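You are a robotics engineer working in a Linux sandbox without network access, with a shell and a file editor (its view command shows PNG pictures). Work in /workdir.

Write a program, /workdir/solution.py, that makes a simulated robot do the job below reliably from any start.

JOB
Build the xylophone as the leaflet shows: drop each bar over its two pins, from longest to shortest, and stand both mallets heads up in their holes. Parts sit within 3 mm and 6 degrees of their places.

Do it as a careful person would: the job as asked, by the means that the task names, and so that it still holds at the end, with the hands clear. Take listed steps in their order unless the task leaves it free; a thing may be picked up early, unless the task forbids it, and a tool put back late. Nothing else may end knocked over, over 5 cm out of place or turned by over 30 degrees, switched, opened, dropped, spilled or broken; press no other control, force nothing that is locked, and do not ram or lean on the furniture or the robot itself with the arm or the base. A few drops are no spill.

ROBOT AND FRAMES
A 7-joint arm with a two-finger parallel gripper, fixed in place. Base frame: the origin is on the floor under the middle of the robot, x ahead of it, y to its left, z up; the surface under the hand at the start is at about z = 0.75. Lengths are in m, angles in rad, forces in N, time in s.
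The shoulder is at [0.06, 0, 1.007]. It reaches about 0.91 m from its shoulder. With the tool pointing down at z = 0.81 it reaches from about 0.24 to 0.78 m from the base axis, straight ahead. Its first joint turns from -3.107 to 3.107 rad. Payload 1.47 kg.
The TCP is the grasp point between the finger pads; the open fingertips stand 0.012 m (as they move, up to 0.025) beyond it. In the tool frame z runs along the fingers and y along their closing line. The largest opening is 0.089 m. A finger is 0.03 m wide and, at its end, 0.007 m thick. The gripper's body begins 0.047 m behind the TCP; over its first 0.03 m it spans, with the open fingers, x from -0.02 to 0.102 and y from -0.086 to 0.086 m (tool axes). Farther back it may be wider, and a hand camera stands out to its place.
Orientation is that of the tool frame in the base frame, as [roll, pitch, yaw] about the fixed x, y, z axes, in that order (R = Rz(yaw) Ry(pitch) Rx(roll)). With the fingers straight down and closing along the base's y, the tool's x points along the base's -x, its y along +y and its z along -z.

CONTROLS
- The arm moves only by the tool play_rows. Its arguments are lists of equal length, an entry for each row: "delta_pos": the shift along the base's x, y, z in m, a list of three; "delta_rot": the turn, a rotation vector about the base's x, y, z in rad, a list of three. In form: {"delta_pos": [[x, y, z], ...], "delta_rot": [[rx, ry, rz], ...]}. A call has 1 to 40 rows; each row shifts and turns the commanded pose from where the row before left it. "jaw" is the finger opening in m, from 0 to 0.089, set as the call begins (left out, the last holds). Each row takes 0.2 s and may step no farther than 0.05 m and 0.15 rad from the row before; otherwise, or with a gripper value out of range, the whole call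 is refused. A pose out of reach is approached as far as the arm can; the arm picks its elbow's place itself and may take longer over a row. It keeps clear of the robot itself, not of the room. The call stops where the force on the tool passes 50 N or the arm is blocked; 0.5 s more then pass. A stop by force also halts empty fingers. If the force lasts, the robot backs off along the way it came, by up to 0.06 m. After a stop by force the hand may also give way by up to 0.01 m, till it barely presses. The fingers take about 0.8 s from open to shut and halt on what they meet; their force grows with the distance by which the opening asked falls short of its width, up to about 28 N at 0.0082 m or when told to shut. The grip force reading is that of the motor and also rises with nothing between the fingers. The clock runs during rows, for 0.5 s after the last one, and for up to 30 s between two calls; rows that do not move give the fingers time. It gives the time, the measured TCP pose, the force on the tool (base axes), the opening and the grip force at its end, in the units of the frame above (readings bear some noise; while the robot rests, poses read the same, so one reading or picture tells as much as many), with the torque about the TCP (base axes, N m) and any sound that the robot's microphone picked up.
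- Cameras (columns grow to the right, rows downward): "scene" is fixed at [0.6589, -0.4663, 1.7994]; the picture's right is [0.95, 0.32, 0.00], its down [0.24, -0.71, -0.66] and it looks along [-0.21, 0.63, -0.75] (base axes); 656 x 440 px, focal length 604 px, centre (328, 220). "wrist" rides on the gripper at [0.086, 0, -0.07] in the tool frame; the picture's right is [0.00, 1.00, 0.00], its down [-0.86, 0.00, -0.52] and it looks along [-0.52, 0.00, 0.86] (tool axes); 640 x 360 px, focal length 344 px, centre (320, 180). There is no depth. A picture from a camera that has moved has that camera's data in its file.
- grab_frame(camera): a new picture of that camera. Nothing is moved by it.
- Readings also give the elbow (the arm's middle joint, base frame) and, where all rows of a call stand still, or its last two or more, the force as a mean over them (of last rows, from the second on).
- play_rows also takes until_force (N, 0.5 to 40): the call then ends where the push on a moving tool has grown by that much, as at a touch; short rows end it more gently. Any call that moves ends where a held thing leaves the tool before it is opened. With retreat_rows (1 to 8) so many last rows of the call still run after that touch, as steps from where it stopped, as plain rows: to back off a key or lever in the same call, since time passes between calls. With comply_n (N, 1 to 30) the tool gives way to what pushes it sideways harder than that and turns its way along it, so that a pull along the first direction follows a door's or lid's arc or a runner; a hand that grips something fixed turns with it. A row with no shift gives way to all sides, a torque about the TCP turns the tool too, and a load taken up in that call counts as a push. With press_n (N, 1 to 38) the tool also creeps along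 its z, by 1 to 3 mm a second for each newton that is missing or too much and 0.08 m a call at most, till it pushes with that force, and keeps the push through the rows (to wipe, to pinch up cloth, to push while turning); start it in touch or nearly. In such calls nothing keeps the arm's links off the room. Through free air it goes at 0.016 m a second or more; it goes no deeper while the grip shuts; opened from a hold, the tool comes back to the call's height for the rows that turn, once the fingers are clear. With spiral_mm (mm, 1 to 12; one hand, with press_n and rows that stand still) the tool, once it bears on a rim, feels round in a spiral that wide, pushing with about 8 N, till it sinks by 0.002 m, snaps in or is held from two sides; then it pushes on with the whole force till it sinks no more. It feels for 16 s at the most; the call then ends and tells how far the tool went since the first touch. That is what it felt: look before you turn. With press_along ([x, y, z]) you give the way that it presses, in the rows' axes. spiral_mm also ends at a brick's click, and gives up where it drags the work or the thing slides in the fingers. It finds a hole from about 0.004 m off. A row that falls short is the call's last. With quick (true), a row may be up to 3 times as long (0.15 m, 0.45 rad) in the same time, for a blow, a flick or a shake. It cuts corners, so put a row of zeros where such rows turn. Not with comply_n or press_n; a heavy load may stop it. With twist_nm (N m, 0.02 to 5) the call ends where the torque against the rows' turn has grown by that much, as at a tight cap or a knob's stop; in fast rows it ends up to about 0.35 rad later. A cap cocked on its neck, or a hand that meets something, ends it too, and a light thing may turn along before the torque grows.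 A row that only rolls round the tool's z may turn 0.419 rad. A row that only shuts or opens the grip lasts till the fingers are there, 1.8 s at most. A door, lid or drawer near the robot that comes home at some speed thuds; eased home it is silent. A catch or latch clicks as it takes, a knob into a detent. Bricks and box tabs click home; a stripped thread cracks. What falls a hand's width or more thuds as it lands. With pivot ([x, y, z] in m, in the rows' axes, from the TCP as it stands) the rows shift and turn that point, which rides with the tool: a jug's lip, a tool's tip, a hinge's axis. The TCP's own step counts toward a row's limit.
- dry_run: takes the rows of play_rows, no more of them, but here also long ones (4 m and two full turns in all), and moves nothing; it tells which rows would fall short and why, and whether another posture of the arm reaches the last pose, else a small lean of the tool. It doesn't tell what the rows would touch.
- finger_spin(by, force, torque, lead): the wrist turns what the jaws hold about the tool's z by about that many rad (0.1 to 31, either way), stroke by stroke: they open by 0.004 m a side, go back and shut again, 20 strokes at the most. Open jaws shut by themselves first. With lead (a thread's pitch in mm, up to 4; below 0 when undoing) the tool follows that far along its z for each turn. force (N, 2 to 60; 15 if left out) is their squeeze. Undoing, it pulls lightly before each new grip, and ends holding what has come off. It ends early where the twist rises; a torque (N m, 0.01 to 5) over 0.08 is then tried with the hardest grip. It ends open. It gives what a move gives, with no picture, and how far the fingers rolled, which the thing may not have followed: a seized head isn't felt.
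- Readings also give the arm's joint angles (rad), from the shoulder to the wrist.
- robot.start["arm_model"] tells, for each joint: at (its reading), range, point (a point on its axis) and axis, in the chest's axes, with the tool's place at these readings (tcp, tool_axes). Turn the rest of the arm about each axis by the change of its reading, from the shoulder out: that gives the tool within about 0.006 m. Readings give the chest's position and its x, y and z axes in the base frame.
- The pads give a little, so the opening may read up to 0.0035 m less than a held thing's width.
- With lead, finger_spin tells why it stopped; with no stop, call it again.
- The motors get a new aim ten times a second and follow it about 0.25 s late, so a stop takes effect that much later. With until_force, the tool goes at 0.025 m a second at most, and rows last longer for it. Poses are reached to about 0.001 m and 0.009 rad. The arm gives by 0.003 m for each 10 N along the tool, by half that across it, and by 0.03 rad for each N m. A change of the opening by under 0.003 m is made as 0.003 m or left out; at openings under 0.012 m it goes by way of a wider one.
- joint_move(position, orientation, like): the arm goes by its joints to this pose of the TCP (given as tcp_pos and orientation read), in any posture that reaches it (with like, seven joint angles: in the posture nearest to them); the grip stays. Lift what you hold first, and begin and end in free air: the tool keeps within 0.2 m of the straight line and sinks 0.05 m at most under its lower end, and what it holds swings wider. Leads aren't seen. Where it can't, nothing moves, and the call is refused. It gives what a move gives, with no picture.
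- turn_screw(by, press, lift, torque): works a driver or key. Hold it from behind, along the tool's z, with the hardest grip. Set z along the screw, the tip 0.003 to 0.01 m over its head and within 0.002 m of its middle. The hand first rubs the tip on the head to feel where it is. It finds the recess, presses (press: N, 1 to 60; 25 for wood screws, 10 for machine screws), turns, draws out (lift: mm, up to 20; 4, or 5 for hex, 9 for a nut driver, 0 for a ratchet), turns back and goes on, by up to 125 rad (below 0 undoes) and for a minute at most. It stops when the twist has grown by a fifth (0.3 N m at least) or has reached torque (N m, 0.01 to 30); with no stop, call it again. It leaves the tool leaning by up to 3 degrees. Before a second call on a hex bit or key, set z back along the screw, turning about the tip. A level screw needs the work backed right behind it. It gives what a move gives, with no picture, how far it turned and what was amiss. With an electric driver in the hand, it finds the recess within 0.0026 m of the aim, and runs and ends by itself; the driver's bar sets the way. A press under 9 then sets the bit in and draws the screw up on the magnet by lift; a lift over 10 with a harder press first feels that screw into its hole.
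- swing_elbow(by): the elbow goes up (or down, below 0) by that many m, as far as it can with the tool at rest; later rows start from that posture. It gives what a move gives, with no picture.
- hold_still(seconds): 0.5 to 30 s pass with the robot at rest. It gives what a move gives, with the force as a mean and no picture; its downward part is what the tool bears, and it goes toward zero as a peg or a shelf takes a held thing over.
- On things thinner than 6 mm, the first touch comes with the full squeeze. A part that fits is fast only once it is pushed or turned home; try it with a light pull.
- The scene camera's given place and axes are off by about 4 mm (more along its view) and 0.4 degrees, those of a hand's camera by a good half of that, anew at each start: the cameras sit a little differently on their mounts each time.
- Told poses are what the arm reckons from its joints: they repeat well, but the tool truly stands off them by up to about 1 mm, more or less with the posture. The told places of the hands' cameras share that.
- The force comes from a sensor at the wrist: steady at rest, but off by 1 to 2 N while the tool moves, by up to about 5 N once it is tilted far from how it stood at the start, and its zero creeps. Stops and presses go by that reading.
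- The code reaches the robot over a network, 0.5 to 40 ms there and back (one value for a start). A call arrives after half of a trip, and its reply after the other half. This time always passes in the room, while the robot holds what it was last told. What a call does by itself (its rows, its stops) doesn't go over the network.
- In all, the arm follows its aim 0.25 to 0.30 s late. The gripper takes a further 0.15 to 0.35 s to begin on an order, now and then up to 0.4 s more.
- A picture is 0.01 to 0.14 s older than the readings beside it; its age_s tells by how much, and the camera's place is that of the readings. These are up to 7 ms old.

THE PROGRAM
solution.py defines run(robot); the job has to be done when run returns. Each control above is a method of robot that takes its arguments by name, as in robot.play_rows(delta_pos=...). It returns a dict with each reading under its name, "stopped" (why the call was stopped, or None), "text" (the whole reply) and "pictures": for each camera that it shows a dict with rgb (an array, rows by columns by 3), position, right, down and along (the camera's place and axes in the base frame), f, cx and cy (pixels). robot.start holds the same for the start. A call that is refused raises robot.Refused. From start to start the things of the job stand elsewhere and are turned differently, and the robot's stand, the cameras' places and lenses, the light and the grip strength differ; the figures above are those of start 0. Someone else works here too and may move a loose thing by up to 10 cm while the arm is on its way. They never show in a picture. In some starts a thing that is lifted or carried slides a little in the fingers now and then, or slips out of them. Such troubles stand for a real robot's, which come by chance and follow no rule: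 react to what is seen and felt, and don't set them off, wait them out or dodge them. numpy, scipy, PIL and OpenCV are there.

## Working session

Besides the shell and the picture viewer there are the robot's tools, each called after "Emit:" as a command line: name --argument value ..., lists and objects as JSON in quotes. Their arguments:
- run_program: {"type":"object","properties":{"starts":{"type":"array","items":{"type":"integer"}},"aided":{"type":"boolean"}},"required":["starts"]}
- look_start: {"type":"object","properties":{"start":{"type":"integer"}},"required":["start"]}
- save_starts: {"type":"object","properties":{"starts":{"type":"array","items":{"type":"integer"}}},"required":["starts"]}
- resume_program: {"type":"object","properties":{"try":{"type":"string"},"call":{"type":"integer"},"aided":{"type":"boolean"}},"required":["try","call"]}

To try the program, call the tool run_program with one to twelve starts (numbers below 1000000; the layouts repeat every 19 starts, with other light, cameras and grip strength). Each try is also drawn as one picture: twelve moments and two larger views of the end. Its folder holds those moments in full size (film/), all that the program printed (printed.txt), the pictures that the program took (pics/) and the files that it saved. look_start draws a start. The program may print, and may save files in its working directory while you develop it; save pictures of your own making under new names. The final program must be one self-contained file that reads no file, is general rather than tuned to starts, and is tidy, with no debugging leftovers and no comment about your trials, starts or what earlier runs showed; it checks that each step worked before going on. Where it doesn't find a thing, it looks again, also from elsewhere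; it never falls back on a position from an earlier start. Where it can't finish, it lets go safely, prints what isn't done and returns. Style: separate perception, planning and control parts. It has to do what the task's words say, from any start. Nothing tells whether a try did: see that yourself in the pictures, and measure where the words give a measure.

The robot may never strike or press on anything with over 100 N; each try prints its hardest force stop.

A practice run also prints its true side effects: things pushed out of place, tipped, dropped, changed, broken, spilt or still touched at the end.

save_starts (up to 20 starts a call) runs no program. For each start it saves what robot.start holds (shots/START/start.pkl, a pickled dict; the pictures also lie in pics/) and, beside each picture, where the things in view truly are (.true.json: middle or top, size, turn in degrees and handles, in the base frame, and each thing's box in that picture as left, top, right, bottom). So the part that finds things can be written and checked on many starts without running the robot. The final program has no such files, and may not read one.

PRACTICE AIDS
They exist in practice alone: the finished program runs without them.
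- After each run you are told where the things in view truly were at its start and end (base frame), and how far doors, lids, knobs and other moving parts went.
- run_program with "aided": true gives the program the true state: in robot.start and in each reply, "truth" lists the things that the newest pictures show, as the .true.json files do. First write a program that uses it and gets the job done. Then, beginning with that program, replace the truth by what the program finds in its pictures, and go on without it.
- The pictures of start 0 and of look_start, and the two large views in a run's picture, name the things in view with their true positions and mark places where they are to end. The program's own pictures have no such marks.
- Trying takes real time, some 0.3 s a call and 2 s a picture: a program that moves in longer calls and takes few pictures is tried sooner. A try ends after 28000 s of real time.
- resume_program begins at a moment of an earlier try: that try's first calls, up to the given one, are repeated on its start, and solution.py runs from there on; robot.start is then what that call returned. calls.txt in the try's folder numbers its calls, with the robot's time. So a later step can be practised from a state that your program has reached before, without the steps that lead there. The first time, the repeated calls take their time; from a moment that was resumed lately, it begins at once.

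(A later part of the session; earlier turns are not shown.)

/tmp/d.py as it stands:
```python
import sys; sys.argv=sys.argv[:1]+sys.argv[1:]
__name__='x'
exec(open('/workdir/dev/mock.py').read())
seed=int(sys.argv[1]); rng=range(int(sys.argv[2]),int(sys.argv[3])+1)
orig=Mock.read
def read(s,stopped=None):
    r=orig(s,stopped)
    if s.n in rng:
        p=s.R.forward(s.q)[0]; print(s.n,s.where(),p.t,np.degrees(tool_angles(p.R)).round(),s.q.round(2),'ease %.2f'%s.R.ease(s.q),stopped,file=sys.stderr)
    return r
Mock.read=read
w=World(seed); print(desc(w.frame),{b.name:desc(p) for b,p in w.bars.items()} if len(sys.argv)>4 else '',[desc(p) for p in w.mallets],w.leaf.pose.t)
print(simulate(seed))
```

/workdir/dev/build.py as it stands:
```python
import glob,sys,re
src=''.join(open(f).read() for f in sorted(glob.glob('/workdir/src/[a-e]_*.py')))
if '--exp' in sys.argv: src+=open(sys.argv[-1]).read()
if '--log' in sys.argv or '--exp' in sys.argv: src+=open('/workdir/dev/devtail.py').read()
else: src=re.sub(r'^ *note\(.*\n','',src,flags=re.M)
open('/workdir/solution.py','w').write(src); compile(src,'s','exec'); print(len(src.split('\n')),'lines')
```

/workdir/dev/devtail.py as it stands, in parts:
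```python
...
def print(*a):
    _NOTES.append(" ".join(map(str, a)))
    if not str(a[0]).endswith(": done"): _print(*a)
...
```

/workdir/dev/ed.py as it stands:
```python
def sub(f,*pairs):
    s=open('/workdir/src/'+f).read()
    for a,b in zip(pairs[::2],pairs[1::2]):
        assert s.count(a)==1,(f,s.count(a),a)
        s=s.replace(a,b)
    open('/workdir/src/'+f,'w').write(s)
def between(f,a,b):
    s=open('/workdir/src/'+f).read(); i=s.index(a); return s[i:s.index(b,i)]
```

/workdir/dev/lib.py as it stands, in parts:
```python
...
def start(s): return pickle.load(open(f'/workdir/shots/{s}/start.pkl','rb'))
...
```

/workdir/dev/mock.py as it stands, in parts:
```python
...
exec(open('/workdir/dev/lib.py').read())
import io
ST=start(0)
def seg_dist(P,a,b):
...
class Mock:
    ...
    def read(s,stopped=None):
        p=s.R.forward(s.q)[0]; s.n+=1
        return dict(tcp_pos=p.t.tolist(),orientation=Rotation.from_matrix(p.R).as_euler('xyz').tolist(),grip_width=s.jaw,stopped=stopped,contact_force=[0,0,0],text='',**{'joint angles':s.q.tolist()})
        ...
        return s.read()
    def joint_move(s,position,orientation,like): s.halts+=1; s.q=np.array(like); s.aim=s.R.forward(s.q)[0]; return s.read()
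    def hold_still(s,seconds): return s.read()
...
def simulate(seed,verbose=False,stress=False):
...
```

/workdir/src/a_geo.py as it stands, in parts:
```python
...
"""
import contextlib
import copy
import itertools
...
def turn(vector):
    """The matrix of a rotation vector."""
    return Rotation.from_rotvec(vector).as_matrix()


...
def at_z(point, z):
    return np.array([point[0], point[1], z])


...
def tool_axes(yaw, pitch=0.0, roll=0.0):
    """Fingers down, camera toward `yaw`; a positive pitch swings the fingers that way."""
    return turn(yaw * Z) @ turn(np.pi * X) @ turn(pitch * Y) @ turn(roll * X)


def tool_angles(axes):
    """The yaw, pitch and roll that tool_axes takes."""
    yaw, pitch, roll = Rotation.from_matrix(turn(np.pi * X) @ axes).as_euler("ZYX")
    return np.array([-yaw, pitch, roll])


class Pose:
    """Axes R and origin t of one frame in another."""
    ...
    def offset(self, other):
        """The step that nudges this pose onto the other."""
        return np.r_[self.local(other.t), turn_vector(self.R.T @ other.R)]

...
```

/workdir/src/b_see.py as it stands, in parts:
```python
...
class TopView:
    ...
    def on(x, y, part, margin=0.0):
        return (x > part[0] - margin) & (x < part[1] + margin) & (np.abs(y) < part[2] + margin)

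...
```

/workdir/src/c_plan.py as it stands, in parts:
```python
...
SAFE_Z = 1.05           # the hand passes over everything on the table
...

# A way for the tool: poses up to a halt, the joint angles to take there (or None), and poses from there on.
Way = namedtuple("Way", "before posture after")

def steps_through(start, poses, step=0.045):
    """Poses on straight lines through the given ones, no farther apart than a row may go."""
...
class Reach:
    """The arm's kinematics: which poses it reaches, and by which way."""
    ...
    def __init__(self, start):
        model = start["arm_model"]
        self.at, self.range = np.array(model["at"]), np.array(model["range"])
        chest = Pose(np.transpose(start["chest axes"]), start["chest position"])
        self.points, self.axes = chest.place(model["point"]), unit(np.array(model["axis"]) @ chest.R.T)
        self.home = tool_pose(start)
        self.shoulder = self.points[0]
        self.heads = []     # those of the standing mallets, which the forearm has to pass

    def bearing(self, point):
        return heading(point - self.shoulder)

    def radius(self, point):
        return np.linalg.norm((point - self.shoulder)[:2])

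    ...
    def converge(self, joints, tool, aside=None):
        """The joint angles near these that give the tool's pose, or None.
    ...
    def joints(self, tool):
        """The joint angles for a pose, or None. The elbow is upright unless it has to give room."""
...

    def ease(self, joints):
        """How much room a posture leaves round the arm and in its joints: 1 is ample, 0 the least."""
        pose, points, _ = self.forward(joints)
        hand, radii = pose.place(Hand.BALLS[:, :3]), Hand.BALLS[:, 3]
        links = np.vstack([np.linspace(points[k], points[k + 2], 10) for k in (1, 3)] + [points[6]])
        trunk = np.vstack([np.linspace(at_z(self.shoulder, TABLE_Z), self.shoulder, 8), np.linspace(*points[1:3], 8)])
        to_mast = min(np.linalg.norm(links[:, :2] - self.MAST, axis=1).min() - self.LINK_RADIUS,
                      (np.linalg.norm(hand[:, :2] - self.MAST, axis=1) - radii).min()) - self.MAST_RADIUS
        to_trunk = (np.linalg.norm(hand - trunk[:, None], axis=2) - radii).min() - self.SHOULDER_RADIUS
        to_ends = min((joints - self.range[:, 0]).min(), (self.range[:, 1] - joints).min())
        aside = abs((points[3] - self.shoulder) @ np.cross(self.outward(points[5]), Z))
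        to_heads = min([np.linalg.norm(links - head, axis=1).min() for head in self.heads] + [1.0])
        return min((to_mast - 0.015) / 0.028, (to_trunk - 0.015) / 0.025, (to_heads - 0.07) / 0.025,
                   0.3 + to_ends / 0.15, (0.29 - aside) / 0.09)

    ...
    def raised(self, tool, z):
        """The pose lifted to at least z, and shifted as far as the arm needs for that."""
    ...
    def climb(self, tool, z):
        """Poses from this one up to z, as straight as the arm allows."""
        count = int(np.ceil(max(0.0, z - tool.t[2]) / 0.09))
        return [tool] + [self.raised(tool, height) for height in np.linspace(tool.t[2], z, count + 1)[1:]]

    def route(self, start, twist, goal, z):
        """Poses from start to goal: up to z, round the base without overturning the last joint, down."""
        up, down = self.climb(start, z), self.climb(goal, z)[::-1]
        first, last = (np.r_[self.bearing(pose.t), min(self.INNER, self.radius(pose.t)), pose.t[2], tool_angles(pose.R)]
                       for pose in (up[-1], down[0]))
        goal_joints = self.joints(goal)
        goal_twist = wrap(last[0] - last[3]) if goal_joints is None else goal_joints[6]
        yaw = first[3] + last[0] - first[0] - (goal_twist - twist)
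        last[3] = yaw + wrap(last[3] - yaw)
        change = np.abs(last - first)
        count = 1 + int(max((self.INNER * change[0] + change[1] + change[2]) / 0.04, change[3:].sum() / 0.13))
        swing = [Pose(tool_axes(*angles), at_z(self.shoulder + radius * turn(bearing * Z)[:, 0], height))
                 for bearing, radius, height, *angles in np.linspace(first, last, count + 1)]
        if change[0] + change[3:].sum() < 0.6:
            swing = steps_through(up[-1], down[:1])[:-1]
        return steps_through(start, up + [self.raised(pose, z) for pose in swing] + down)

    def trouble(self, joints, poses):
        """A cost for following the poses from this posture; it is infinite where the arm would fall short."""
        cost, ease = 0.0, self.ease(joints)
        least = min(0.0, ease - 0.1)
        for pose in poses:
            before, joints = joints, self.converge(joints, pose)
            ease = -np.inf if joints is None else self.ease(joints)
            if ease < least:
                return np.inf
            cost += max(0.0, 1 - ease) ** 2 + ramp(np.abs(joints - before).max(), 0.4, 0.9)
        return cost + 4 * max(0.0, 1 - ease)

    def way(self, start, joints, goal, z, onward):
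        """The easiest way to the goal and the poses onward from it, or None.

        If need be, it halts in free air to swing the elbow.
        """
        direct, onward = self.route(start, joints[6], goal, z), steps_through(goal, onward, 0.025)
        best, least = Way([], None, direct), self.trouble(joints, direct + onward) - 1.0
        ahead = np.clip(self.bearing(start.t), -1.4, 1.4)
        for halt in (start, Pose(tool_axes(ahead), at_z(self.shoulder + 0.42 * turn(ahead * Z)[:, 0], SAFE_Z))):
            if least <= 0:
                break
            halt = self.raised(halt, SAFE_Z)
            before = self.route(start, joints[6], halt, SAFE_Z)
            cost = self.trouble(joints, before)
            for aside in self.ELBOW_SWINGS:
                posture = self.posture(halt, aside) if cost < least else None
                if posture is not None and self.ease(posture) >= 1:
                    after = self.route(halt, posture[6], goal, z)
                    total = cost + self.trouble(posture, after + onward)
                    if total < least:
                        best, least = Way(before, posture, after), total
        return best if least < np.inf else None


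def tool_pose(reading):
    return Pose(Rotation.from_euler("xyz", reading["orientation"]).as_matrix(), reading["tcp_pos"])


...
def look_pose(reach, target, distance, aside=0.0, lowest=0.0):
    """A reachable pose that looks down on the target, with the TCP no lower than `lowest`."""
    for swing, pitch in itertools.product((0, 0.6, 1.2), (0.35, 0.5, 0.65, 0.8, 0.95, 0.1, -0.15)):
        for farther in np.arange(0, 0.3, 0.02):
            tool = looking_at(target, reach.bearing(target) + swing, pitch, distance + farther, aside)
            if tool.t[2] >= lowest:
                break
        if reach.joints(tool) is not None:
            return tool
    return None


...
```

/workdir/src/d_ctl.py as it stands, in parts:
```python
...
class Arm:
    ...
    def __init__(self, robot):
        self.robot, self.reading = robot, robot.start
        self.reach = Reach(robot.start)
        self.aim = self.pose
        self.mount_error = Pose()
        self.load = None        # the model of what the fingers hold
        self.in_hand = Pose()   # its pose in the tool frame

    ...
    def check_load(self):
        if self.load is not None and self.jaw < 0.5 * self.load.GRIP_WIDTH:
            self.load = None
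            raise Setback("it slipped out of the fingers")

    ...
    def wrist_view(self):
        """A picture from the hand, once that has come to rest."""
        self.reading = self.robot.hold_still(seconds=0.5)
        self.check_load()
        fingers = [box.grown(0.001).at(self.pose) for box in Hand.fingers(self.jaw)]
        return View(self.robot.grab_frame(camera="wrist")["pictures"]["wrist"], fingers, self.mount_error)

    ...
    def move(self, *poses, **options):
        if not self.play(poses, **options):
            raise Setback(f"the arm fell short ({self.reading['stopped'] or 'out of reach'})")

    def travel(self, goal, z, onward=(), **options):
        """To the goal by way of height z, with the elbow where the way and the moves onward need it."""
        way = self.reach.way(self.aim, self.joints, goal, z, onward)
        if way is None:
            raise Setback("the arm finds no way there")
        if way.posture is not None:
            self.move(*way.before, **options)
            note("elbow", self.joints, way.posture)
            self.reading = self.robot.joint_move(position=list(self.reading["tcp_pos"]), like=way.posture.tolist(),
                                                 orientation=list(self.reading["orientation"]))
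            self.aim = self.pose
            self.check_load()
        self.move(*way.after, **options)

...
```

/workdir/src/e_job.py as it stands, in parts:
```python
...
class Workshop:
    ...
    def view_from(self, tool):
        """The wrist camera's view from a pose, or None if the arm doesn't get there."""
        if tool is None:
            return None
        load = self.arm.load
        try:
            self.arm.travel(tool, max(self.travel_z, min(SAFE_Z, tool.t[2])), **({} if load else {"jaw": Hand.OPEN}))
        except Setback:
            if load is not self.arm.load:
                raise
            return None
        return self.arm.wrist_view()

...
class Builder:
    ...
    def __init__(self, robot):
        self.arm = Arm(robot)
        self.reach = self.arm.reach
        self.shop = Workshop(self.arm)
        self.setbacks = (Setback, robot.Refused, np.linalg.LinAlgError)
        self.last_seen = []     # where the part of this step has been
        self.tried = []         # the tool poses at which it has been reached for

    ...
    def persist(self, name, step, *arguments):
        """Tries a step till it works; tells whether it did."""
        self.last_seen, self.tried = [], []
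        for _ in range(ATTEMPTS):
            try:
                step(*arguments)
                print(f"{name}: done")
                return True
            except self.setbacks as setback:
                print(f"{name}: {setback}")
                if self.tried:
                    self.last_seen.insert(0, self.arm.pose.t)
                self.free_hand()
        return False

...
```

```bash
cd /workdir && kill -- -$(cat /tmp/bash_jobs.1000/42e53d06b619/pid); cat > /tmp/d3.py <<'E'
__name__='x'
exec(open('/workdir/dev/mock.py').read())
ow=Reach.way
class Done(BaseException): pass
def way(s,start,joints,goal,z,onward):
    r=ow(s,start,joints,goal,z,onward)
    if r is None and sys._getframe(2).f_code.co_name!='view_from':
        P=lambda p:f'r{s.radius(p.t):.2f} b{np.degrees(s.bearing(p.t)):.0f} z{p.t[2]:.3f} {np.degrees(tool_angles(p.R)).round()}'
        print(sys._getframe(2).f_code.co_name,'from',P(start),joints.round(2),'ease %.2f'%s.ease(joints),'to',P(goal),s.joints(goal),file=sys.stderr)
        q=joints
        for k,p in enumerate(s.route(start,joints[6],goal,z)+steps_through(goal,onward,.025)):
            q2=s.converge(q,p)
            if q2 is None or s.ease(q2)<.8 or k%8==0: print('   ',k,P(p),None if q2 is None else (q2.round(2),round(s.ease(q2),2)),file=sys.stderr)
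            if q2 is None or s.ease(q2)<-.3: break
            q=q2
        raise Done
    return r
Reach.way=way
for seed in map(int,sys.argv[1:]):
    print('seed',seed,file=sys.stderr)
    try: simulate(seed)
    except Done: pass
E
export OMP_NUM_THREADS=1 OPENBLAS_NUM_THREADS=1; timeout 300 python3 /tmp/d3.py 17 23 2>/tmp/e1 & timeout 300 python3 /tmp/d3.py 54 76 2>/tmp/e2; wait; cat /tmp/e1 /tmp/e2
```

```text
seed 17
take from r0.45 b94 z0.989 [101.  20.  -0.] [-0.48  0.56  2.21  2.39 -0.61  0.82  0.33] ease 1.72 to r0.49 b104 z0.818 [ 0. 40. -0.] [ 1.2992  0.7706  0.9623  1.8185 -1.1061  1.596   2.6949]
    0 r0.45 b94 z1.019 [101.  20.  -0.] (array([-0.49,  0.59,  2.26,  2.33, -0.59,  0.91,  0.32]), 1.67)
    8 r0.46 b98 z1.050 [59. 28. -0.] (array([-0.68,  0.36,  2.61,  2.23, -0.68,  1.  ,  1.22]), 1.87)
    11 r0.47 b100 z1.050 [41. 32. -0.] (array([-0.7 ,  0.21,  2.7 ,  2.12, -0.69,  1.15,  1.56]), 0.62)
    12 r0.47 b100 z1.050 [36. 33. -0.] (array([-0.7 ,  0.16,  2.72,  2.06, -0.68,  1.21,  1.66]), 0.3)
    13 r0.47 b101 z1.050 [30. 34. -0.] (array([-0.69,  0.1 ,  2.74,  2.  , -0.67,  1.28,  1.75]), -0.11)
    14 r0.48 b101 z1.050 [24. 35. -0.] (array([-0.69,  0.03,  2.75,  1.93, -0.65,  1.34,  1.83]), -0.42)
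seed 23
right_mallets from r0.19 b-38 z1.057 [-13.  46.   0.] [-0.4  -2.01 -0.4   2.97 -0.26  1.38 -0.21] ease 0.40 to r0.30 b-9 z0.970 [29. -0. -0.] [-0.1585 -0.6112 -0.      2.5783  0.0002  1.174  -0.6645]
    0 r0.20 b-36 z1.057 [-10.  42.   0.] (array([-0.33, -1.87, -0.39,  2.93, -0.26,  1.35, -0.23]), 0.25)
    1 r0.21 b-33 z1.056 [-6. 38.  0.] (array([-0.26, -1.74, -0.38,  2.89, -0.25,  1.32, -0.24]), 0.0)
    2 r0.22 b-39 z1.055 [-3. 34.  0.] (array([-0.22, -1.61, -0.47,  2.81, -0.31,  1.34, -0.32]), -0.04)
    3 r0.19 b-34 z1.055 [-1. 32. -0.] (array([-0.22, -1.68, -0.38,  2.82, -0.24,  1.44, -0.3 ]), 0.02)
    4 r0.17 b-28 z1.055 [ 1. 31.  0.] (array([-0.2 , -1.73, -0.29,  2.82, -0.16,  1.53, -0.29]), 0.26)
    5 r0.19 b-35 z1.055 [ 2. 29. -0.] (array([-0.18, -1.62, -0.39,  2.78, -0.25,  1.47, -0.34]), -0.01)
    6 r0.22 b-40 z1.054 [ 3. 28. -0.] (array([-0.15, -1.5 , -0.48,  2.73, -0.32,  1.41, -0.39]), 0.0)
    7 r0.25 b-44 z1.054 [ 4. 27.  0.] (array([-0.1 , -1.38, -0.57,  2.66, -0.37,  1.36, -0.44]), 0.1)
    8 r0.25 b-37 z1.054 [ 8. 23.  0.] (array([-0.03, -1.28, -0.52,  2.64, -0.35,  1.36, -0.42]), 0.28)
    9 r0.25 b-29 z1.053 [ 9. 22. -0.] (array([ 0.02, -1.25, -0.43,  2.66, -0.29,  1.34, -0.35]), 0.47)
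    16 r0.30 b-9 z1.050 [29. -0. -0.] (array([ 0.31, -0.68, -0.34,  2.35, -0.21,  1.44, -0.44]), 2.22)
seed 54
take from r0.46 b119 z0.981 [125.  20.  -0.] [-0.12  0.44  2.24  2.38 -0.48  0.74  0.24] ease 1.06 to r0.50 b128 z0.826 [12. 40.  0.] [ 1.6269  1.174   1.3271  1.5742 -1.3435  2.0233  2.8685]
    0 r0.46 b119 z1.015 [125.  20.  -0.] (array([-0.12,  0.48,  2.29,  2.31, -0.47,  0.85,  0.24]), 1.1)
    3 r0.46 b119 z1.050 [113.  22.  -0.] (array([-0.2 ,  0.46,  2.41,  2.25, -0.5 ,  0.91,  0.48]), 0.61)
    4 r0.47 b119 z1.050 [106.  23.  -0.] (array([-0.24,  0.43,  2.45,  2.25, -0.53,  0.9 ,  0.61]), 0.32)
    5 r0.47 b118 z1.050 [100.  25.  -0.] (array([-0.28,  0.41,  2.49,  2.25, -0.56,  0.9 ,  0.74]), 0.03)
    6 r0.47 b118 z1.050 [94. 26. -0.] (array([-0.31,  0.37,  2.53,  2.23, -0.58,  0.91,  0.87]), -0.28)
    7 r0.48 b118 z1.050 [88. 27. -0.] (array([-0.33,  0.34,  2.57,  2.22, -0.61,  0.93,  1.  ]), -0.58)
seed 76
lay_down from r0.50 b144 z0.807 [176. -14.   0.] [ 1.59  1.02  1.29  1.79 -1.03  1.47  0.13] ease 0.82 to r0.50 b144 z0.887 [176. -14.   0.] [ 1.5505  1.2681  1.6723  1.6883 -1.2072  1.8769  0.2069]
    0 r0.50 b144 z0.847 [176. -14.   0.] (array([ 1.57,  0.97,  1.35,  1.76, -0.97,  1.53,  0.1 ]), 0.6)
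    1 r0.50 b144 z0.888 [176. -14.   0.] (array([ 1.56,  0.92,  1.4 ,  1.72, -0.92,  1.59,  0.08]), 0.36)
    2 r0.49 b144 z0.928 [176. -14.   0.] (array([ 1.5 ,  0.86,  1.48,  1.73, -0.86,  1.65,  0.06]), 0.01)
    3 r0.47 b144 z0.969 [176. -14.   0.] (array([ 1.44,  0.8 ,  1.57,  1.72, -0.8 ,  1.71,  0.05]), -0.3)
    4 r0.48 b140 z0.989 [176. -14.   0.] (array([ 1.41,  0.79,  1.57,  1.65, -0.8 ,  1.76, -0.03]), 0.08)
    5 r0.49 b136 z1.009 [176. -14.   0.] (array([ 1.4 ,  0.79,  1.56,  1.56, -0.82,  1.82, -0.12]), 0.43)
    6 r0.50 b132 z1.030 [176. -14.   0.] (array([ 1.41,  0.79,  1.54,  1.46, -0.84,  1.87, -0.2 ]), 0.74)
    8 r0.50 b132 z1.030 [176. -14.   0.] (array([ 1.41,  0.79,  1.54,  1.46, -0.84,  1.87, -0.2 ]), 0.74)
    9 r0.49 b136 z1.009 [176. -14.   0.] (array([ 1.4 ,  0.79,  1.56,  1.56, -0.82,  1.82, -0.12]), 0.42)
    10 r0.48 b140 z0.989 [176. -14.   0.] (array([ 1.41,  0.79,  1.57,  1.65, -0.8 ,  1.76, -0.03]), 0.08)
    11 r0.47 b144 z0.968 [176. -14.   0.] (array([ 1.44,  0.8 ,  1.57,  1.73, -0.8 ,  1.71,  0.05]), -0.29)
    12 r0.49 b144 z0.928 [176. -14.   0.] (array([ 1.5 ,  0.85,  1.48,  1.73, -0.85,  1.64,  0.06]), -0.01)
    13 r0.50 b144 z0.887 [176. -14.   0.] (array([ 1.56,  0.91,  1.39,  1.72, -0.91,  1.59,  0.07]), 0.33)
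    14 r0.50 b144 z0.862 [176. -14.   0.] (array([ 1.57,  0.94,  1.36,  1.75, -0.94,  1.54,  0.09]), 0.48)
    15 r0.50 b144 z0.837 [176. -14.   0.] (array([ 1.58,  0.97,  1.32,  1.77, -0.98,  1.5 ,  0.1 ]), 0.62)
    16 r0.50 b144 z0.812 [176. -14.   0.] (array([ 1.59,  1.  ,  1.28,  1.78, -1.01,  1.46,  0.12]), 0.75)
```

```bash
cd /workdir && python3 - <<'E'
exec(open('dev/ed.py').read())
sub('c_plan.py',
'''# A way for the tool: poses up to a halt, the joint angles to take there (or None), and poses from there on.
Way = namedtuple("Way", "before posture after")''','''# A way for the tool: poses up to free air, a move by the joints to a pose and posture (or None), poses from there on.
Way = namedtuple("Way", "before halt posture after")''',
'least = min(0.0, ease - 0.1)','least = min(-0.3, ease - 0.1)',
'''        up, down = self.climb(start, z), self.climb(goal, z)[::-1]
''','''        if np.linalg.norm((goal.t - start.t)[:2]) + 0.1 * np.linalg.norm(start.offset(goal)[3:]) < 0.01:
            return steps_through(start, [goal])
        up, down = self.climb(start, z), self.climb(goal, z)[::-1]
''',
between('c_plan.py','        best, least = Way([], None, direct)','def tool_pose'),
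'''        best, least = Way([], None, None, direct), self.trouble(joints, direct + onward) - 1.0
        ahead = np.clip(self.bearing(start.t), -1.4, 1.4)
        front = Pose(tool_axes(ahead), at_z(self.shoulder + 0.42 * turn(ahead * Z)[:, 0], SAFE_Z))
        for stop, halt, extra in ((start, start, 0), (front, front, 0), (front, goal, 5), (start, goal, 8)):
            if least <= extra:
                break
            stop, halt = self.raised(stop, SAFE_Z), self.raised(halt, SAFE_Z)
            before = self.route(start, joints[6], stop, SAFE_Z)
            cost = extra + self.trouble(joints, before)
            for aside in self.ELBOW_SWINGS:
                posture = self.posture(halt, aside) if cost < least else None
                if posture is not None and self.ease(posture) >= 1:
                    after = self.route(halt, posture[6], goal, z)
                    total = cost + self.trouble(posture, after + onward)
                    if total < least:
                        best, least = Way(before, halt, posture, after), total
        return best if least < np.inf else None


''',
'''    for swing, pitch in itertools.product((0, 0.6, 1.2), (0.35, 0.5, 0.65, 0.8, 0.95, 0.1, -0.15)):
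''','''    pitches = (0.35, 0.5, 0.65, 0.8, 0.95, 0.1, -0.15) if reach.radius(target) > 0.34 else (0.1, -0.15, 0.35)
    for swing, pitch in itertools.product((0, 0.6, 1.2), pitches):
''',
'        if reach.joints(tool) is not None:\n            return tool','        if reach.radius(tool.t) > 0.23 and reach.joints(tool) is not None:\n            return tool')
sub('d_ctl.py',between('d_ctl.py','            self.reading = self.robot.joint_move','            self.check_load()\n        self.move(*way.after'),
'''            self.reading = self.robot.joint_move(position=way.halt.t.tolist(), like=way.posture.tolist(),
                                                 orientation=Rotation.from_matrix(way.halt.R).as_euler("xyz").tolist())
            self.aim = self.pose
''','if way.posture is not None:','if way.halt:')
sub('e_job.py','''        except Setback:
            if load is not''','''        except self.arm.setbacks:
            if load is not''','        self.setbacks = (Setback, robot.Refused, np.linalg.LinAlgError)\n','',
'''            except self.setbacks as setback:
                print(f"{name}''','''            except self.arm.setbacks as setback:
                print(f"{name}''','''except self.setbacks as setback:
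                print(f"putting''','''except arm.setbacks as setback:
                print(f"putting''')
sub('d_ctl.py','''        self.reach = Reach(robot.start)
''','''        self.setbacks = (Setback, robot.Refused, np.linalg.LinAlgError)
        self.reach = Reach(robot.start)
''')
sub('a_geo.py','import contextlib\n','')
s=open('dev/mock.py').read().replace('import io\n','import io, contextlib\n').replace("s.halts+=1;","s.halts+=1+100*int(np.linalg.norm(s.aim.t-position)>.02);"); open('dev/mock.py','w').write(s)
E
export OMP_NUM_THREADS=1 OPENBLAS_NUM_THREADS=1; time timeout 550 python3 dev/mock.py 17 23 54 76 77 65
```

```text
seed 17 r0.47 b60 t-86 filled 10 calls 193 rows 1368 halts 105 cpu 11
     > mallet 1: it has to be laid down and taken anew
seed 23 r0.46 b-0 t-157 filled 10 calls 176 rows 1199 halts 4 cpu 8
seed 54 r0.49 b89 t-29 filled 10 calls 177 rows 1188 halts 106 cpu 17
     mast (0.004, 153, 'travel<line_up<sink_mallet<stand_mallet 9')
seed 76 r0.45 b90 t-68 filled 10 calls 220 rows 1572 halts 215 cpu 25
     > mallet 1: it has to be laid down and taken anew
real	9m10.007s
user	0m0.292s
sys	0m0.049s
```

```bash
cd /workdir && export OMP_NUM_THREADS=1 OPENBLAS_NUM_THREADS=1; (timeout 200 python3 /tmp/d3.py 77 2>/tmp/e1 &  timeout 100 python3 /tmp/d.py 65 168 180 2>/tmp/e2; wait; cat /tmp/e1 /tmp/e2) | cut -c1-200
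```

```text
[0.091  0.5218 0.75  ] yaw -79.61 tilt 0.00  ['[-0.334   0.3784  0.774 ] yaw 165.98 tilt 0.00', '[0.3865 0.3734 0.774 ] yaw -168.30 tilt 0.00'] [0.1581 0.9011 0.8825]
seed 65 r0.52 b87 t-166 filled 10 calls 192 rows 1360 halts 11 cpu 13
     mast (-0.006, 178, 'rise<stand_mallet 9')
seed 77
line_up from r0.43 b132 z0.811 [-9. 39. 15.] [ 1.53  1.33  1.5   1.82 -1.39  2.17 -2.89] ease 0.96 to r0.64 b89 z1.050 [-32. -50.   0.] [1.3186 0.3324 0.     1.6076 0.9523 1.1129 1.4601]
    0 r0.44 b132 z0.851 [-9. 39. 15.] (array([ 1.55,  1.28,  1.55,  1.77, -1.35,  2.22, -2.92]), 1.03)
    4 r0.40 b132 z0.970 [-9. 39. 15.] (array([ 1.47,  1.13,  1.77,  1.78, -1.15,  2.37, -2.91]), 0.68)
    5 r0.41 b128 z0.990 [-9. 39. 15.] (array([ 1.42,  1.11,  1.8 ,  1.76, -1.19,  2.4 , -3.01]), 0.61)
    6 r0.42 b124 z1.010 [-9. 39. 15.] (array([ 1.37,  1.09,  1.82,  1.72, -1.23,  2.43, -3.11]), -0.06)
    7 r0.44 b120 z1.030 [-9. 39. 15.] (array([ 1.33,  1.07,  1.84,  1.68, -1.29,  2.45, -3.22]), -0.79)
168 set_jaw<grip<take 9 [-0.2597  0.3598  0.7878] [166.  40.  -0.] [ 1.08  0.64  0.89  2.56 -0.62 -0.23 -0.49] ease 1.12 None
169 take 9 [-0.2597  0.3599  0.8078] [166.  40.  -0.] [ 0.97  0.62  1.01  2.57 -0.64 -0.17 -0.45] ease 1.20 None
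170 travel<line_up<sink_mallet<stand_mallet 9 [0.0831 0.3453 1.05  ] [-180.  -50.   -0.] [ 0.01  0.51  2.24  2.21 -0.99  1.96 -0.75] ease 1.08 None
171 line_up<sink_mallet<stand_mallet 9 [0.0831 0.3453 0.8866] [-180.  -50.   -0.] [ 0.25  0.19  1.75  2.46 -0.95  1.4  -0.58] ease 0.86 None
172 touch_block<sink_mallet<stand_mallet 9 [0.0832 0.3314 0.8836] [-180.  -50.   -0.] [ 0.2   0.26  1.83  2.49 -0.98  1.45 -0.53] ease 0.90 None
173 touch_block<sink_mallet<stand_mallet 9 [0.0832 0.3313 0.8746] [-180.  -50.   -0.] [ 0.24  0.21  1.78  2.5  -0.96  1.39 -0.54] ease 0.82 None
174 sink_mallet<stand_mallet 9 [0.0831 0.3453 0.8786] [-180.  -50.    0.] [ 0.31  0.13  1.68  2.46 -0.92  1.34 -0.59] ease 0.66 None
175 sink_mallet<stand_mallet 9 [0.0831 0.3453 0.8446] [-180.  -50.    0.] [ 0.71  0.27  1.29  2.46 -1.04  1.37 -0.46] ease 1.31 None
176 sink_mallet<stand_mallet 9 [0.0831 0.3453 0.8346] [-180.  -50.    0.] [ 0.75  0.32  1.24  2.46 -1.07  1.39 -0.43] ease 1.52 None
177 set_jaw<release<stand_mallet 9 [0.0831 0.3453 0.8346] [-180.  -50.    0.] [ 0.75  0.32  1.24  2.46 -1.07  1.39 -0.43] ease 1.52 None
178 stand_mallet 9 [0.0296 0.345  0.8797] [-180.  -50.    0.] [ 0.8   0.25  1.36  2.36 -0.9   1.5  -0.48] ease 0.23 None
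179 rise<stand_mallet 9 [0.0296 0.345  1.05  ] [-180.  -50.   -0.] [ 0.21  0.41  2.13  2.12 -0.89  1.97 -0.68] ease 0.14 None
180 travel<view_from<survey<find_frame<missing 10 [0.0892 0.4911 1.0573] [87. 20.  0.] [-0.39  0.5   2.1   2.1  -0.59  1.01  0.42] ease 1.83 None
```

```bash
cd /workdir && python3 - <<'E'
exec(open('dev/ed.py').read())
sub('c_plan.py','0.3 + to_ends / 0.15, (0.29','np.interp(to_ends, (-0.35, 0, 0.1), (-0.4, 0.3, 1)), (0.29',
between('c_plan.py','        for aside in self.ELBOW_SWINGS:\n            joints = self.posture(tool, aside)','    def ease'),
'''        key = np.round(np.r_[tool.t, tool.R.ravel(), len(self.heads)], 3).tobytes()
        if key not in self.solved:
            self.solved[key] = None
            for aside in self.ELBOW_SWINGS:
                joints = self.posture(tool, aside)
                if joints is None and not aside:
                    break
                if joints is not None and self.ease(joints) >= 1:
                    self.solved[key] = joints
                    break
        return self.solved[key]

''','''which the forearm has to pass
''','''which the forearm has to pass
        self.solved = {}
''')
E
export OMP_NUM_THREADS=1 OPENBLAS_NUM_THREADS=1; (time timeout 2400 python3 dev/mock.py 77 177 > /tmp/mock.out 2>&1 &) ; python3 dev/build.py --log
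```

```text
1936 lines
```

Emit:
run_program --starts '[3,4,7,9,11,12,13]'

```text
start 3: the program ran to its end; ended at 1098 s after 609 calls; force stops 0; side effects: none; picture: runs/014_start3/film.png
truly, at the start (base frame, m): xylophone frame middle [0.055, 0.46, 0.782], turned 88.0 degrees; red bar middle [-0.252, 0.451, 0.771], turned -2.0 degrees; orange bar middle [0.336, 0.437, 0.771], turned 15.0 degrees; yellow bar middle [-0.358, 0.455, 0.771], turned -2.0 degrees; green bar middle [0.438, 0.464, 0.771], turned 15.0 degrees; teal bar middle [-0.199, 0.449, 0.771], turned -2.0 degrees; blue bar middle [0.284, 0.423, 0.771], turned 15.0 degrees; purple bar middle [-0.305, 0.453, 0.771], turned -2.0 degrees; pink bar middle [0.387, 0.45, 0.771], turned 15.0 degrees; mallet middle [-0.286, 0.33, 0.774], turned 88.0 degrees; mallet middle [0.39, 0.324, 0.774], turned 105.0 degrees; bar board middle [0.369, 0.416, 0.762], turned 15.0 degrees; red plug middle [0.541, 0.561, 0.757], turned 180.0 degrees
truly, at the end (base frame, m): xylophone frame middle [0.055, 0.46, 0.782], turned 88.0 degrees; red bar middle [0.048, 0.3, 0.801], turned -92.0 degrees; orange bar middle [0.05, 0.34, 0.801], turned 88.0 degrees; yellow bar middle [0.052, 0.38, 0.801], turned 88.0 degrees; green bar middle [0.054, 0.42, 0.801], turned 87.0 degrees; teal bar middle [0.056, 0.46, 0.801], turned 87.0 degrees; blue bar middle [0.056, 0.5, 0.801], turned 88.0 degrees; purple bar middle [0.059, 0.539, 0.801], turned 87.0 degrees; pink bar middle [0.06, 0.58, 0.801], turned 87.0 degrees; mallet middle [0.088, 0.632, 0.847], turned -42.0 degrees; mallet middle [0.037, 0.635, 0.847], turned -31.0 degrees; xylophone leaflet middle [0.1, 0.856, 0.883], turned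 -1.0 degrees; bar board middle [0.368, 0.418, 0.762], turned 15.0 degrees
red bar: it found no way there; nothing moved
yellow bar: it found no way there; nothing moved
mallet 1: it found no way there; nothing moved
putting down: it found no way there; nothing moved
mallet 1: it found no way there; nothing moved
putting down: it found no way there; nothing moved
mallet 1: it found no way there; nothing moved
The xylophone is built.

start 4: the program ran to its end; ended at 624 s after 398 calls; force stops 0; side effects: none; picture: runs/014_start4/film.png
truly, at the start (base frame, m): xylophone frame middle [0.463, -0.008, 0.782], turned 141.0 degrees; red bar middle [0.444, 0.303, 0.771], turned -93.0 degrees; orange bar middle [0.448, -0.306, 0.771], turned -90.0 degrees; yellow bar middle [0.451, 0.409, 0.771], turned -93.0 degrees; green bar middle [0.515, -0.446, 0.762], turned -79.0 degrees; teal bar middle [0.441, 0.25, 0.771], turned -93.0 degrees; blue bar middle [0.448, -0.253, 0.771], turned -90.0 degrees; purple bar middle [0.447, 0.356, 0.771], turned -93.0 degrees; pink bar middle [0.448, -0.359, 0.771], turned -90.0 degrees; mallet middle [0.324, 0.34, 0.774], turned -3.0 degrees; mallet middle [0.326, -0.33, 0.774], turned 0.0 degrees; bar board middle [0.42, -0.333, 0.762], turned -90.0 degrees; red plug middle [0.562, -0.491, 0.757], turned 90.0 degrees
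truly, at the end (base frame, m): xylophone frame middle [0.463, -0.008, 0.782], turned 141.0 degrees; red bar middle [0.588, -0.109, 0.801], turned -38.0 degrees; orange bar middle [0.557, -0.084, 0.801], turned -39.0 degrees; yellow bar middle [0.525, -0.059, 0.801], turned -38.0 degrees; green bar middle [0.494, -0.034, 0.801], turned -39.0 degrees; teal bar middle [0.464, -0.008, 0.801], turned -38.0 degrees; blue bar middle [0.432, 0.016, 0.801], turned -39.0 degrees; purple bar middle [0.4, 0.042, 0.801], turned -38.0 degrees; pink bar middle [0.37, 0.067, 0.801], turned -39.0 degrees; mallet middle [0.344, 0.12, 0.847], turned 132.0 degrees; mallet middle [0.311, 0.08, 0.847], turned -107.0 degrees; bar board middle [0.418, 0.331, 0.762], turned -94.0 degrees
mallet 2: it found no way there; nothing moved
The xylophone is built.

start 7: the program ran to its end; ended at 666 s after 449 calls; force stops 0; side effects: none; picture: runs/014_start7/film.png
truly, at the start (base frame, m): xylophone frame middle [0.397, 0.382, 0.782], turned -121.0 degrees; red bar middle [0.133, 0.597, 0.771], turned -38.0 degrees; orange bar middle [0.564, 0.198, 0.771], turned -53.0 degrees; yellow bar middle [0.049, 0.662, 0.771], turned -38.0 degrees; green bar middle [0.628, 0.113, 0.771], turned -53.0 degrees; teal bar middle [0.229, 0.54, 0.765], turned -138.0 degrees; blue bar middle [0.532, 0.248, 0.771], turned -62.0 degrees; purple bar middle [0.091, 0.63, 0.771], turned -38.0 degrees; pink bar middle [0.596, 0.155, 0.771], turned -53.0 degrees; mallet middle [0.035, 0.518, 0.774], turned 52.0 degrees; mallet middle [0.481, 0.104, 0.774], turned 37.0 degrees; bar board middle [0.095, 0.591, 0.762], turned -38.0 degrees
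truly, at the end (base frame, m): xylophone frame middle [0.397, 0.382, 0.782], turned -121.0 degrees; red bar middle [0.48, 0.519, 0.801], turned -121.0 degrees; orange bar middle [0.46, 0.485, 0.801], turned -121.0 degrees; yellow bar middle [0.438, 0.45, 0.801], turned -121.0 degrees; green bar middle [0.418, 0.417, 0.801], turned -121.0 degrees; teal bar middle [0.397, 0.382, 0.801], turned 59.0 degrees; blue bar middle [0.376, 0.347, 0.801], turned -121.0 degrees; purple bar middle [0.355, 0.313, 0.801], turned -122.0 degrees; pink bar middle [0.335, 0.279, 0.801], turned -121.0 degrees; mallet middle [0.285, 0.247, 0.847], turned 150.0 degrees; mallet middle [0.328, 0.22, 0.847], turned 150.0 degrees; bar board middle [0.557, 0.159, 0.762], turned -53.0 degrees
purple bar: it slipped out of the fingers
purple bar: it slipped out of the fingers
The xylophone is built.

start 9: the program ran to its end; ended at 525 s after 334 calls; force stops 0; side effects: none; picture: runs/014_start9/film.png
truly, at the start (base frame, m): xylophone frame middle [0.364, 0.43, 0.782], turned 44.0 degrees; red bar middle [0.147, 0.648, 0.771], turned -39.0 degrees; orange bar middle [0.569, 0.206, 0.771], turned -45.0 degrees; yellow bar middle [0.065, 0.716, 0.771], turned -39.0 degrees; green bar middle [0.644, 0.131, 0.771], turned -45.0 degrees; teal bar middle [0.188, 0.615, 0.771], turned -39.0 degrees; blue bar middle [0.54, 0.362, 0.76], turned 20.0 degrees; purple bar middle [0.106, 0.682, 0.771], turned -39.0 degrees; pink bar middle [0.606, 0.169, 0.771], turned -45.0 degrees; mallet middle [0.046, 0.573, 0.774], turned 51.0 degrees; mallet middle [0.499, 0.103, 0.774], turned 45.0 degrees
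truly, at the end (base frame, m): xylophone frame middle [0.364, 0.43, 0.782], turned 44.0 degrees; red bar middle [0.249, 0.319, 0.801], turned 44.0 degrees; orange bar middle [0.278, 0.347, 0.801], turned 44.0 degrees; yellow bar middle [0.306, 0.374, 0.801], turned 43.0 degrees; green bar middle [0.335, 0.401, 0.801], turned 43.0 degrees; teal bar middle [0.365, 0.43, 0.801], turned 44.0 degrees; blue bar middle [0.393, 0.458, 0.801], turned 43.0 degrees; purple bar middle [0.422, 0.485, 0.801], turned 43.0 degrees; pink bar middle [0.451, 0.513, 0.801], turned 45.0 degrees; mallet middle [0.509, 0.532, 0.847], turned -75.0 degrees; mallet middle [0.473, 0.569, 0.847], turned 165.0 degrees; xylophone leaflet middle [0.655, 0.639, 0.883], turned -38.0 degrees; bar board middle [0.569, 0.168, 0.762], turned -45.0 degrees
The xylophone is built.

start 11: the program ran to its end; ended at 632 s after 417 calls; force stops 0; side effects: none; picture: runs/014_start11/film.png
truly, at the start (base frame, m): xylophone frame middle [0.362, 0.475, 0.782], turned 91.0 degrees; red bar middle [0.131, 0.703, 0.771], turned -43.0 degrees; orange bar middle [0.569, 0.277, 0.771], turned -45.0 degrees; yellow bar middle [0.053, 0.775, 0.771], turned -43.0 degrees; green bar middle [0.651, 0.168, 0.765], turned 166.0 degrees; teal bar middle [0.154, 0.648, 0.771], turned 135.0 degrees; blue bar middle [0.532, 0.314, 0.771], turned -45.0 degrees; purple bar middle [0.092, 0.739, 0.771], turned -43.0 degrees; pink bar middle [0.606, 0.239, 0.771], turned -45.0 degrees; mallet middle [0.026, 0.633, 0.774], turned 47.0 degrees; mallet middle [0.499, 0.174, 0.774], turned 45.0 degrees
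truly, at the end (base frame, m): xylophone frame middle [0.362, 0.475, 0.782], turned 91.0 degrees; red bar middle [0.364, 0.316, 0.801], turned -89.0 degrees; orange bar middle [0.363, 0.355, 0.801], turned -89.0 degrees; yellow bar middle [0.363, 0.396, 0.801], turned -89.0 degrees; green bar middle [0.363, 0.435, 0.801], turned 90.0 degrees; teal bar middle [0.363, 0.476, 0.801], turned 90.0 degrees; blue bar middle [0.362, 0.515, 0.801], turned -90.0 degrees; purple bar middle [0.362, 0.556, 0.801], turned -90.0 degrees; pink bar middle [0.361, 0.595, 0.801], turned -90.0 degrees; mallet middle [0.386, 0.65, 0.847], turned 172.0 degrees; mallet middle [0.335, 0.649, 0.847], turned -178.0 degrees; xylophone leaflet middle [0.721, 0.736, 0.883], turned -33.0 degrees; orange t-shirt middle [0.294, 0.886, 0.784], its own corners (two of the hem, then the upper outer ends) [[0.347, 0.946, 0.751], [0.306, 0.887, 0.751], [0.189, 0.915, 0.751], [0.375, 0.881, 0.751]], the middle of its top edge [0.229, 0.838, 0.76], 17% lying open
red bar: the arm fell short (out of reach)
yellow bar: the arm fell short (out of reach)
teal bar: the arm fell short (out of reach)
pink bar: it slipped out of the fingers
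The xylophone is built.

start 12: the program ran to its end; ended at 621 s after 401 calls; force stops 0; side effects: none; picture: runs/014_start12/film.png
truly, at the start (base frame, m): xylophone frame middle [0.336, 0.419, 0.782], turned -47.0 degrees; red bar middle [0.09, 0.593, 0.771], turned -43.0 degrees; orange bar middle [0.534, 0.171, 0.771], turned -45.0 degrees; yellow bar middle [0.013, 0.665, 0.771], turned -43.0 degrees; green bar middle [0.634, 0.074, 0.767], turned -13.0 degrees; teal bar middle [0.129, 0.556, 0.771], turned -43.0 degrees; blue bar middle [0.496, 0.208, 0.771], turned -45.0 degrees; purple bar middle [0.052, 0.629, 0.771], turned -43.0 degrees; pink bar middle [0.571, 0.133, 0.771], turned -45.0 degrees; mallet middle [-0.015, 0.524, 0.774], turned 47.0 degrees; mallet middle [0.464, 0.068, 0.774], turned 45.0 degrees; bar board middle [0.532, 0.132, 0.762], turned -45.0 degrees; xylophone leaflet middle [0.608, 0.602, 0.883], turned -30.0 degrees
truly, at the end (base frame, m): xylophone frame middle [0.336, 0.419, 0.782], turned -47.0 degrees; red bar middle [0.226, 0.536, 0.801], turned -47.0 degrees; orange bar middle [0.254, 0.507, 0.801], turned -47.0 degrees; yellow bar middle [0.281, 0.477, 0.801], turned -47.0 degrees; green bar middle [0.308, 0.448, 0.801], turned -48.0 degrees; teal bar middle [0.335, 0.418, 0.801], turned -47.0 degrees; blue bar middle [0.363, 0.389, 0.801], turned -47.0 degrees; purple bar middle [0.39, 0.361, 0.801], turned -47.0 degrees; pink bar middle [0.417, 0.33, 0.801], turned -47.0 degrees; mallet middle [0.435, 0.274, 0.847], turned -127.0 degrees; mallet middle [0.474, 0.31, 0.847], turned -86.0 degrees; bar board middle [0.532, 0.132, 0.762], turned -45.0 degrees; red plug middle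 [0.744, 0.121, 0.757], turned 135.0 degrees; red plug middle [0.774, 0.091, 0.757], turned 135.0 degrees
blue bar: it slipped out of the fingers
mallet 1: it doesn't stand in its hole
The xylophone is built.

start 13: the program ran to its end; ended at 489 s after 338 calls; force stops 0; side effects: none; picture: runs/014_start13/film.png
truly, at the start (base frame, m): xylophone frame middle [0.311, 0.467, 0.782], turned -158.0 degrees; red bar middle [0.114, 0.683, 0.771], turned -49.0 degrees; orange bar middle [0.534, 0.241, 0.771], turned -45.0 degrees; yellow bar middle [0.045, 0.763, 0.771], turned -49.0 degrees; green bar middle [0.66, 0.161, 0.756], turned -45.0 degrees; teal bar middle [0.148, 0.643, 0.771], turned -49.0 degrees; blue bar middle [0.558, 0.351, 0.764], turned -56.0 degrees; purple bar middle [0.079, 0.723, 0.771], turned -49.0 degrees; pink bar middle [0.571, 0.204, 0.771], turned -45.0 degrees; mallet middle [0.002, 0.625, 0.774], turned 41.0 degrees; mallet middle [0.464, 0.138, 0.774], turned 45.0 degrees; bar board middle [0.532, 0.203, 0.762], turned -45.0 degrees
truly, at the end (base frame, m): xylophone frame middle [0.311, 0.467, 0.782], turned -158.0 degrees; red bar middle [0.459, 0.527, 0.801], turned 21.0 degrees; orange bar middle [0.422, 0.512, 0.801], turned 22.0 degrees; yellow bar middle [0.386, 0.497, 0.801], turned 22.0 degrees; green bar middle [0.66, 0.161, 0.756], turned -45.0 degrees; teal bar middle [0.148, 0.643, 0.771], turned -49.0 degrees; blue bar middle [0.558, 0.351, 0.764], turned -56.0 degrees; purple bar middle [0.079, 0.723, 0.771], turned -49.0 degrees; pink bar middle [0.571, 0.204, 0.771], turned -45.0 degrees; mallet middle [0.002, 0.625, 0.774], turned 41.0 degrees; mallet middle [0.464, 0.138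, 0.774], turned 45.0 degrees; red plug middle [0.744, 0.191, 0.757], turned 135.0 degrees; red plug middle [0.774, 0.162, 0.757], turned 135.0 degrees; green plug middle [0.803, 0.133, 0.757], turned 135.0 degrees; bar board middle [0.532, 0.203, 0.762], turned -45.0 degrees; green plug middle [0.833, 0.103, 0.757], turned 135.0 degrees
truly, parts that move: synthesizer tune knob turns from 0 (shut) to 270 (open) degrees: 135 at the start, 135 to 135 on the way, 135 at the end
yellow bar: it slipped out of the fingers
green bar: a finger met something
green bar: a finger met something
green bar: a finger met something
green bar: a finger met something
green bar: a finger met something
green bar: a finger met something
Not done: green bar, teal bar, blue bar, purple bar, pink bar, mallet 1, mallet 2
```

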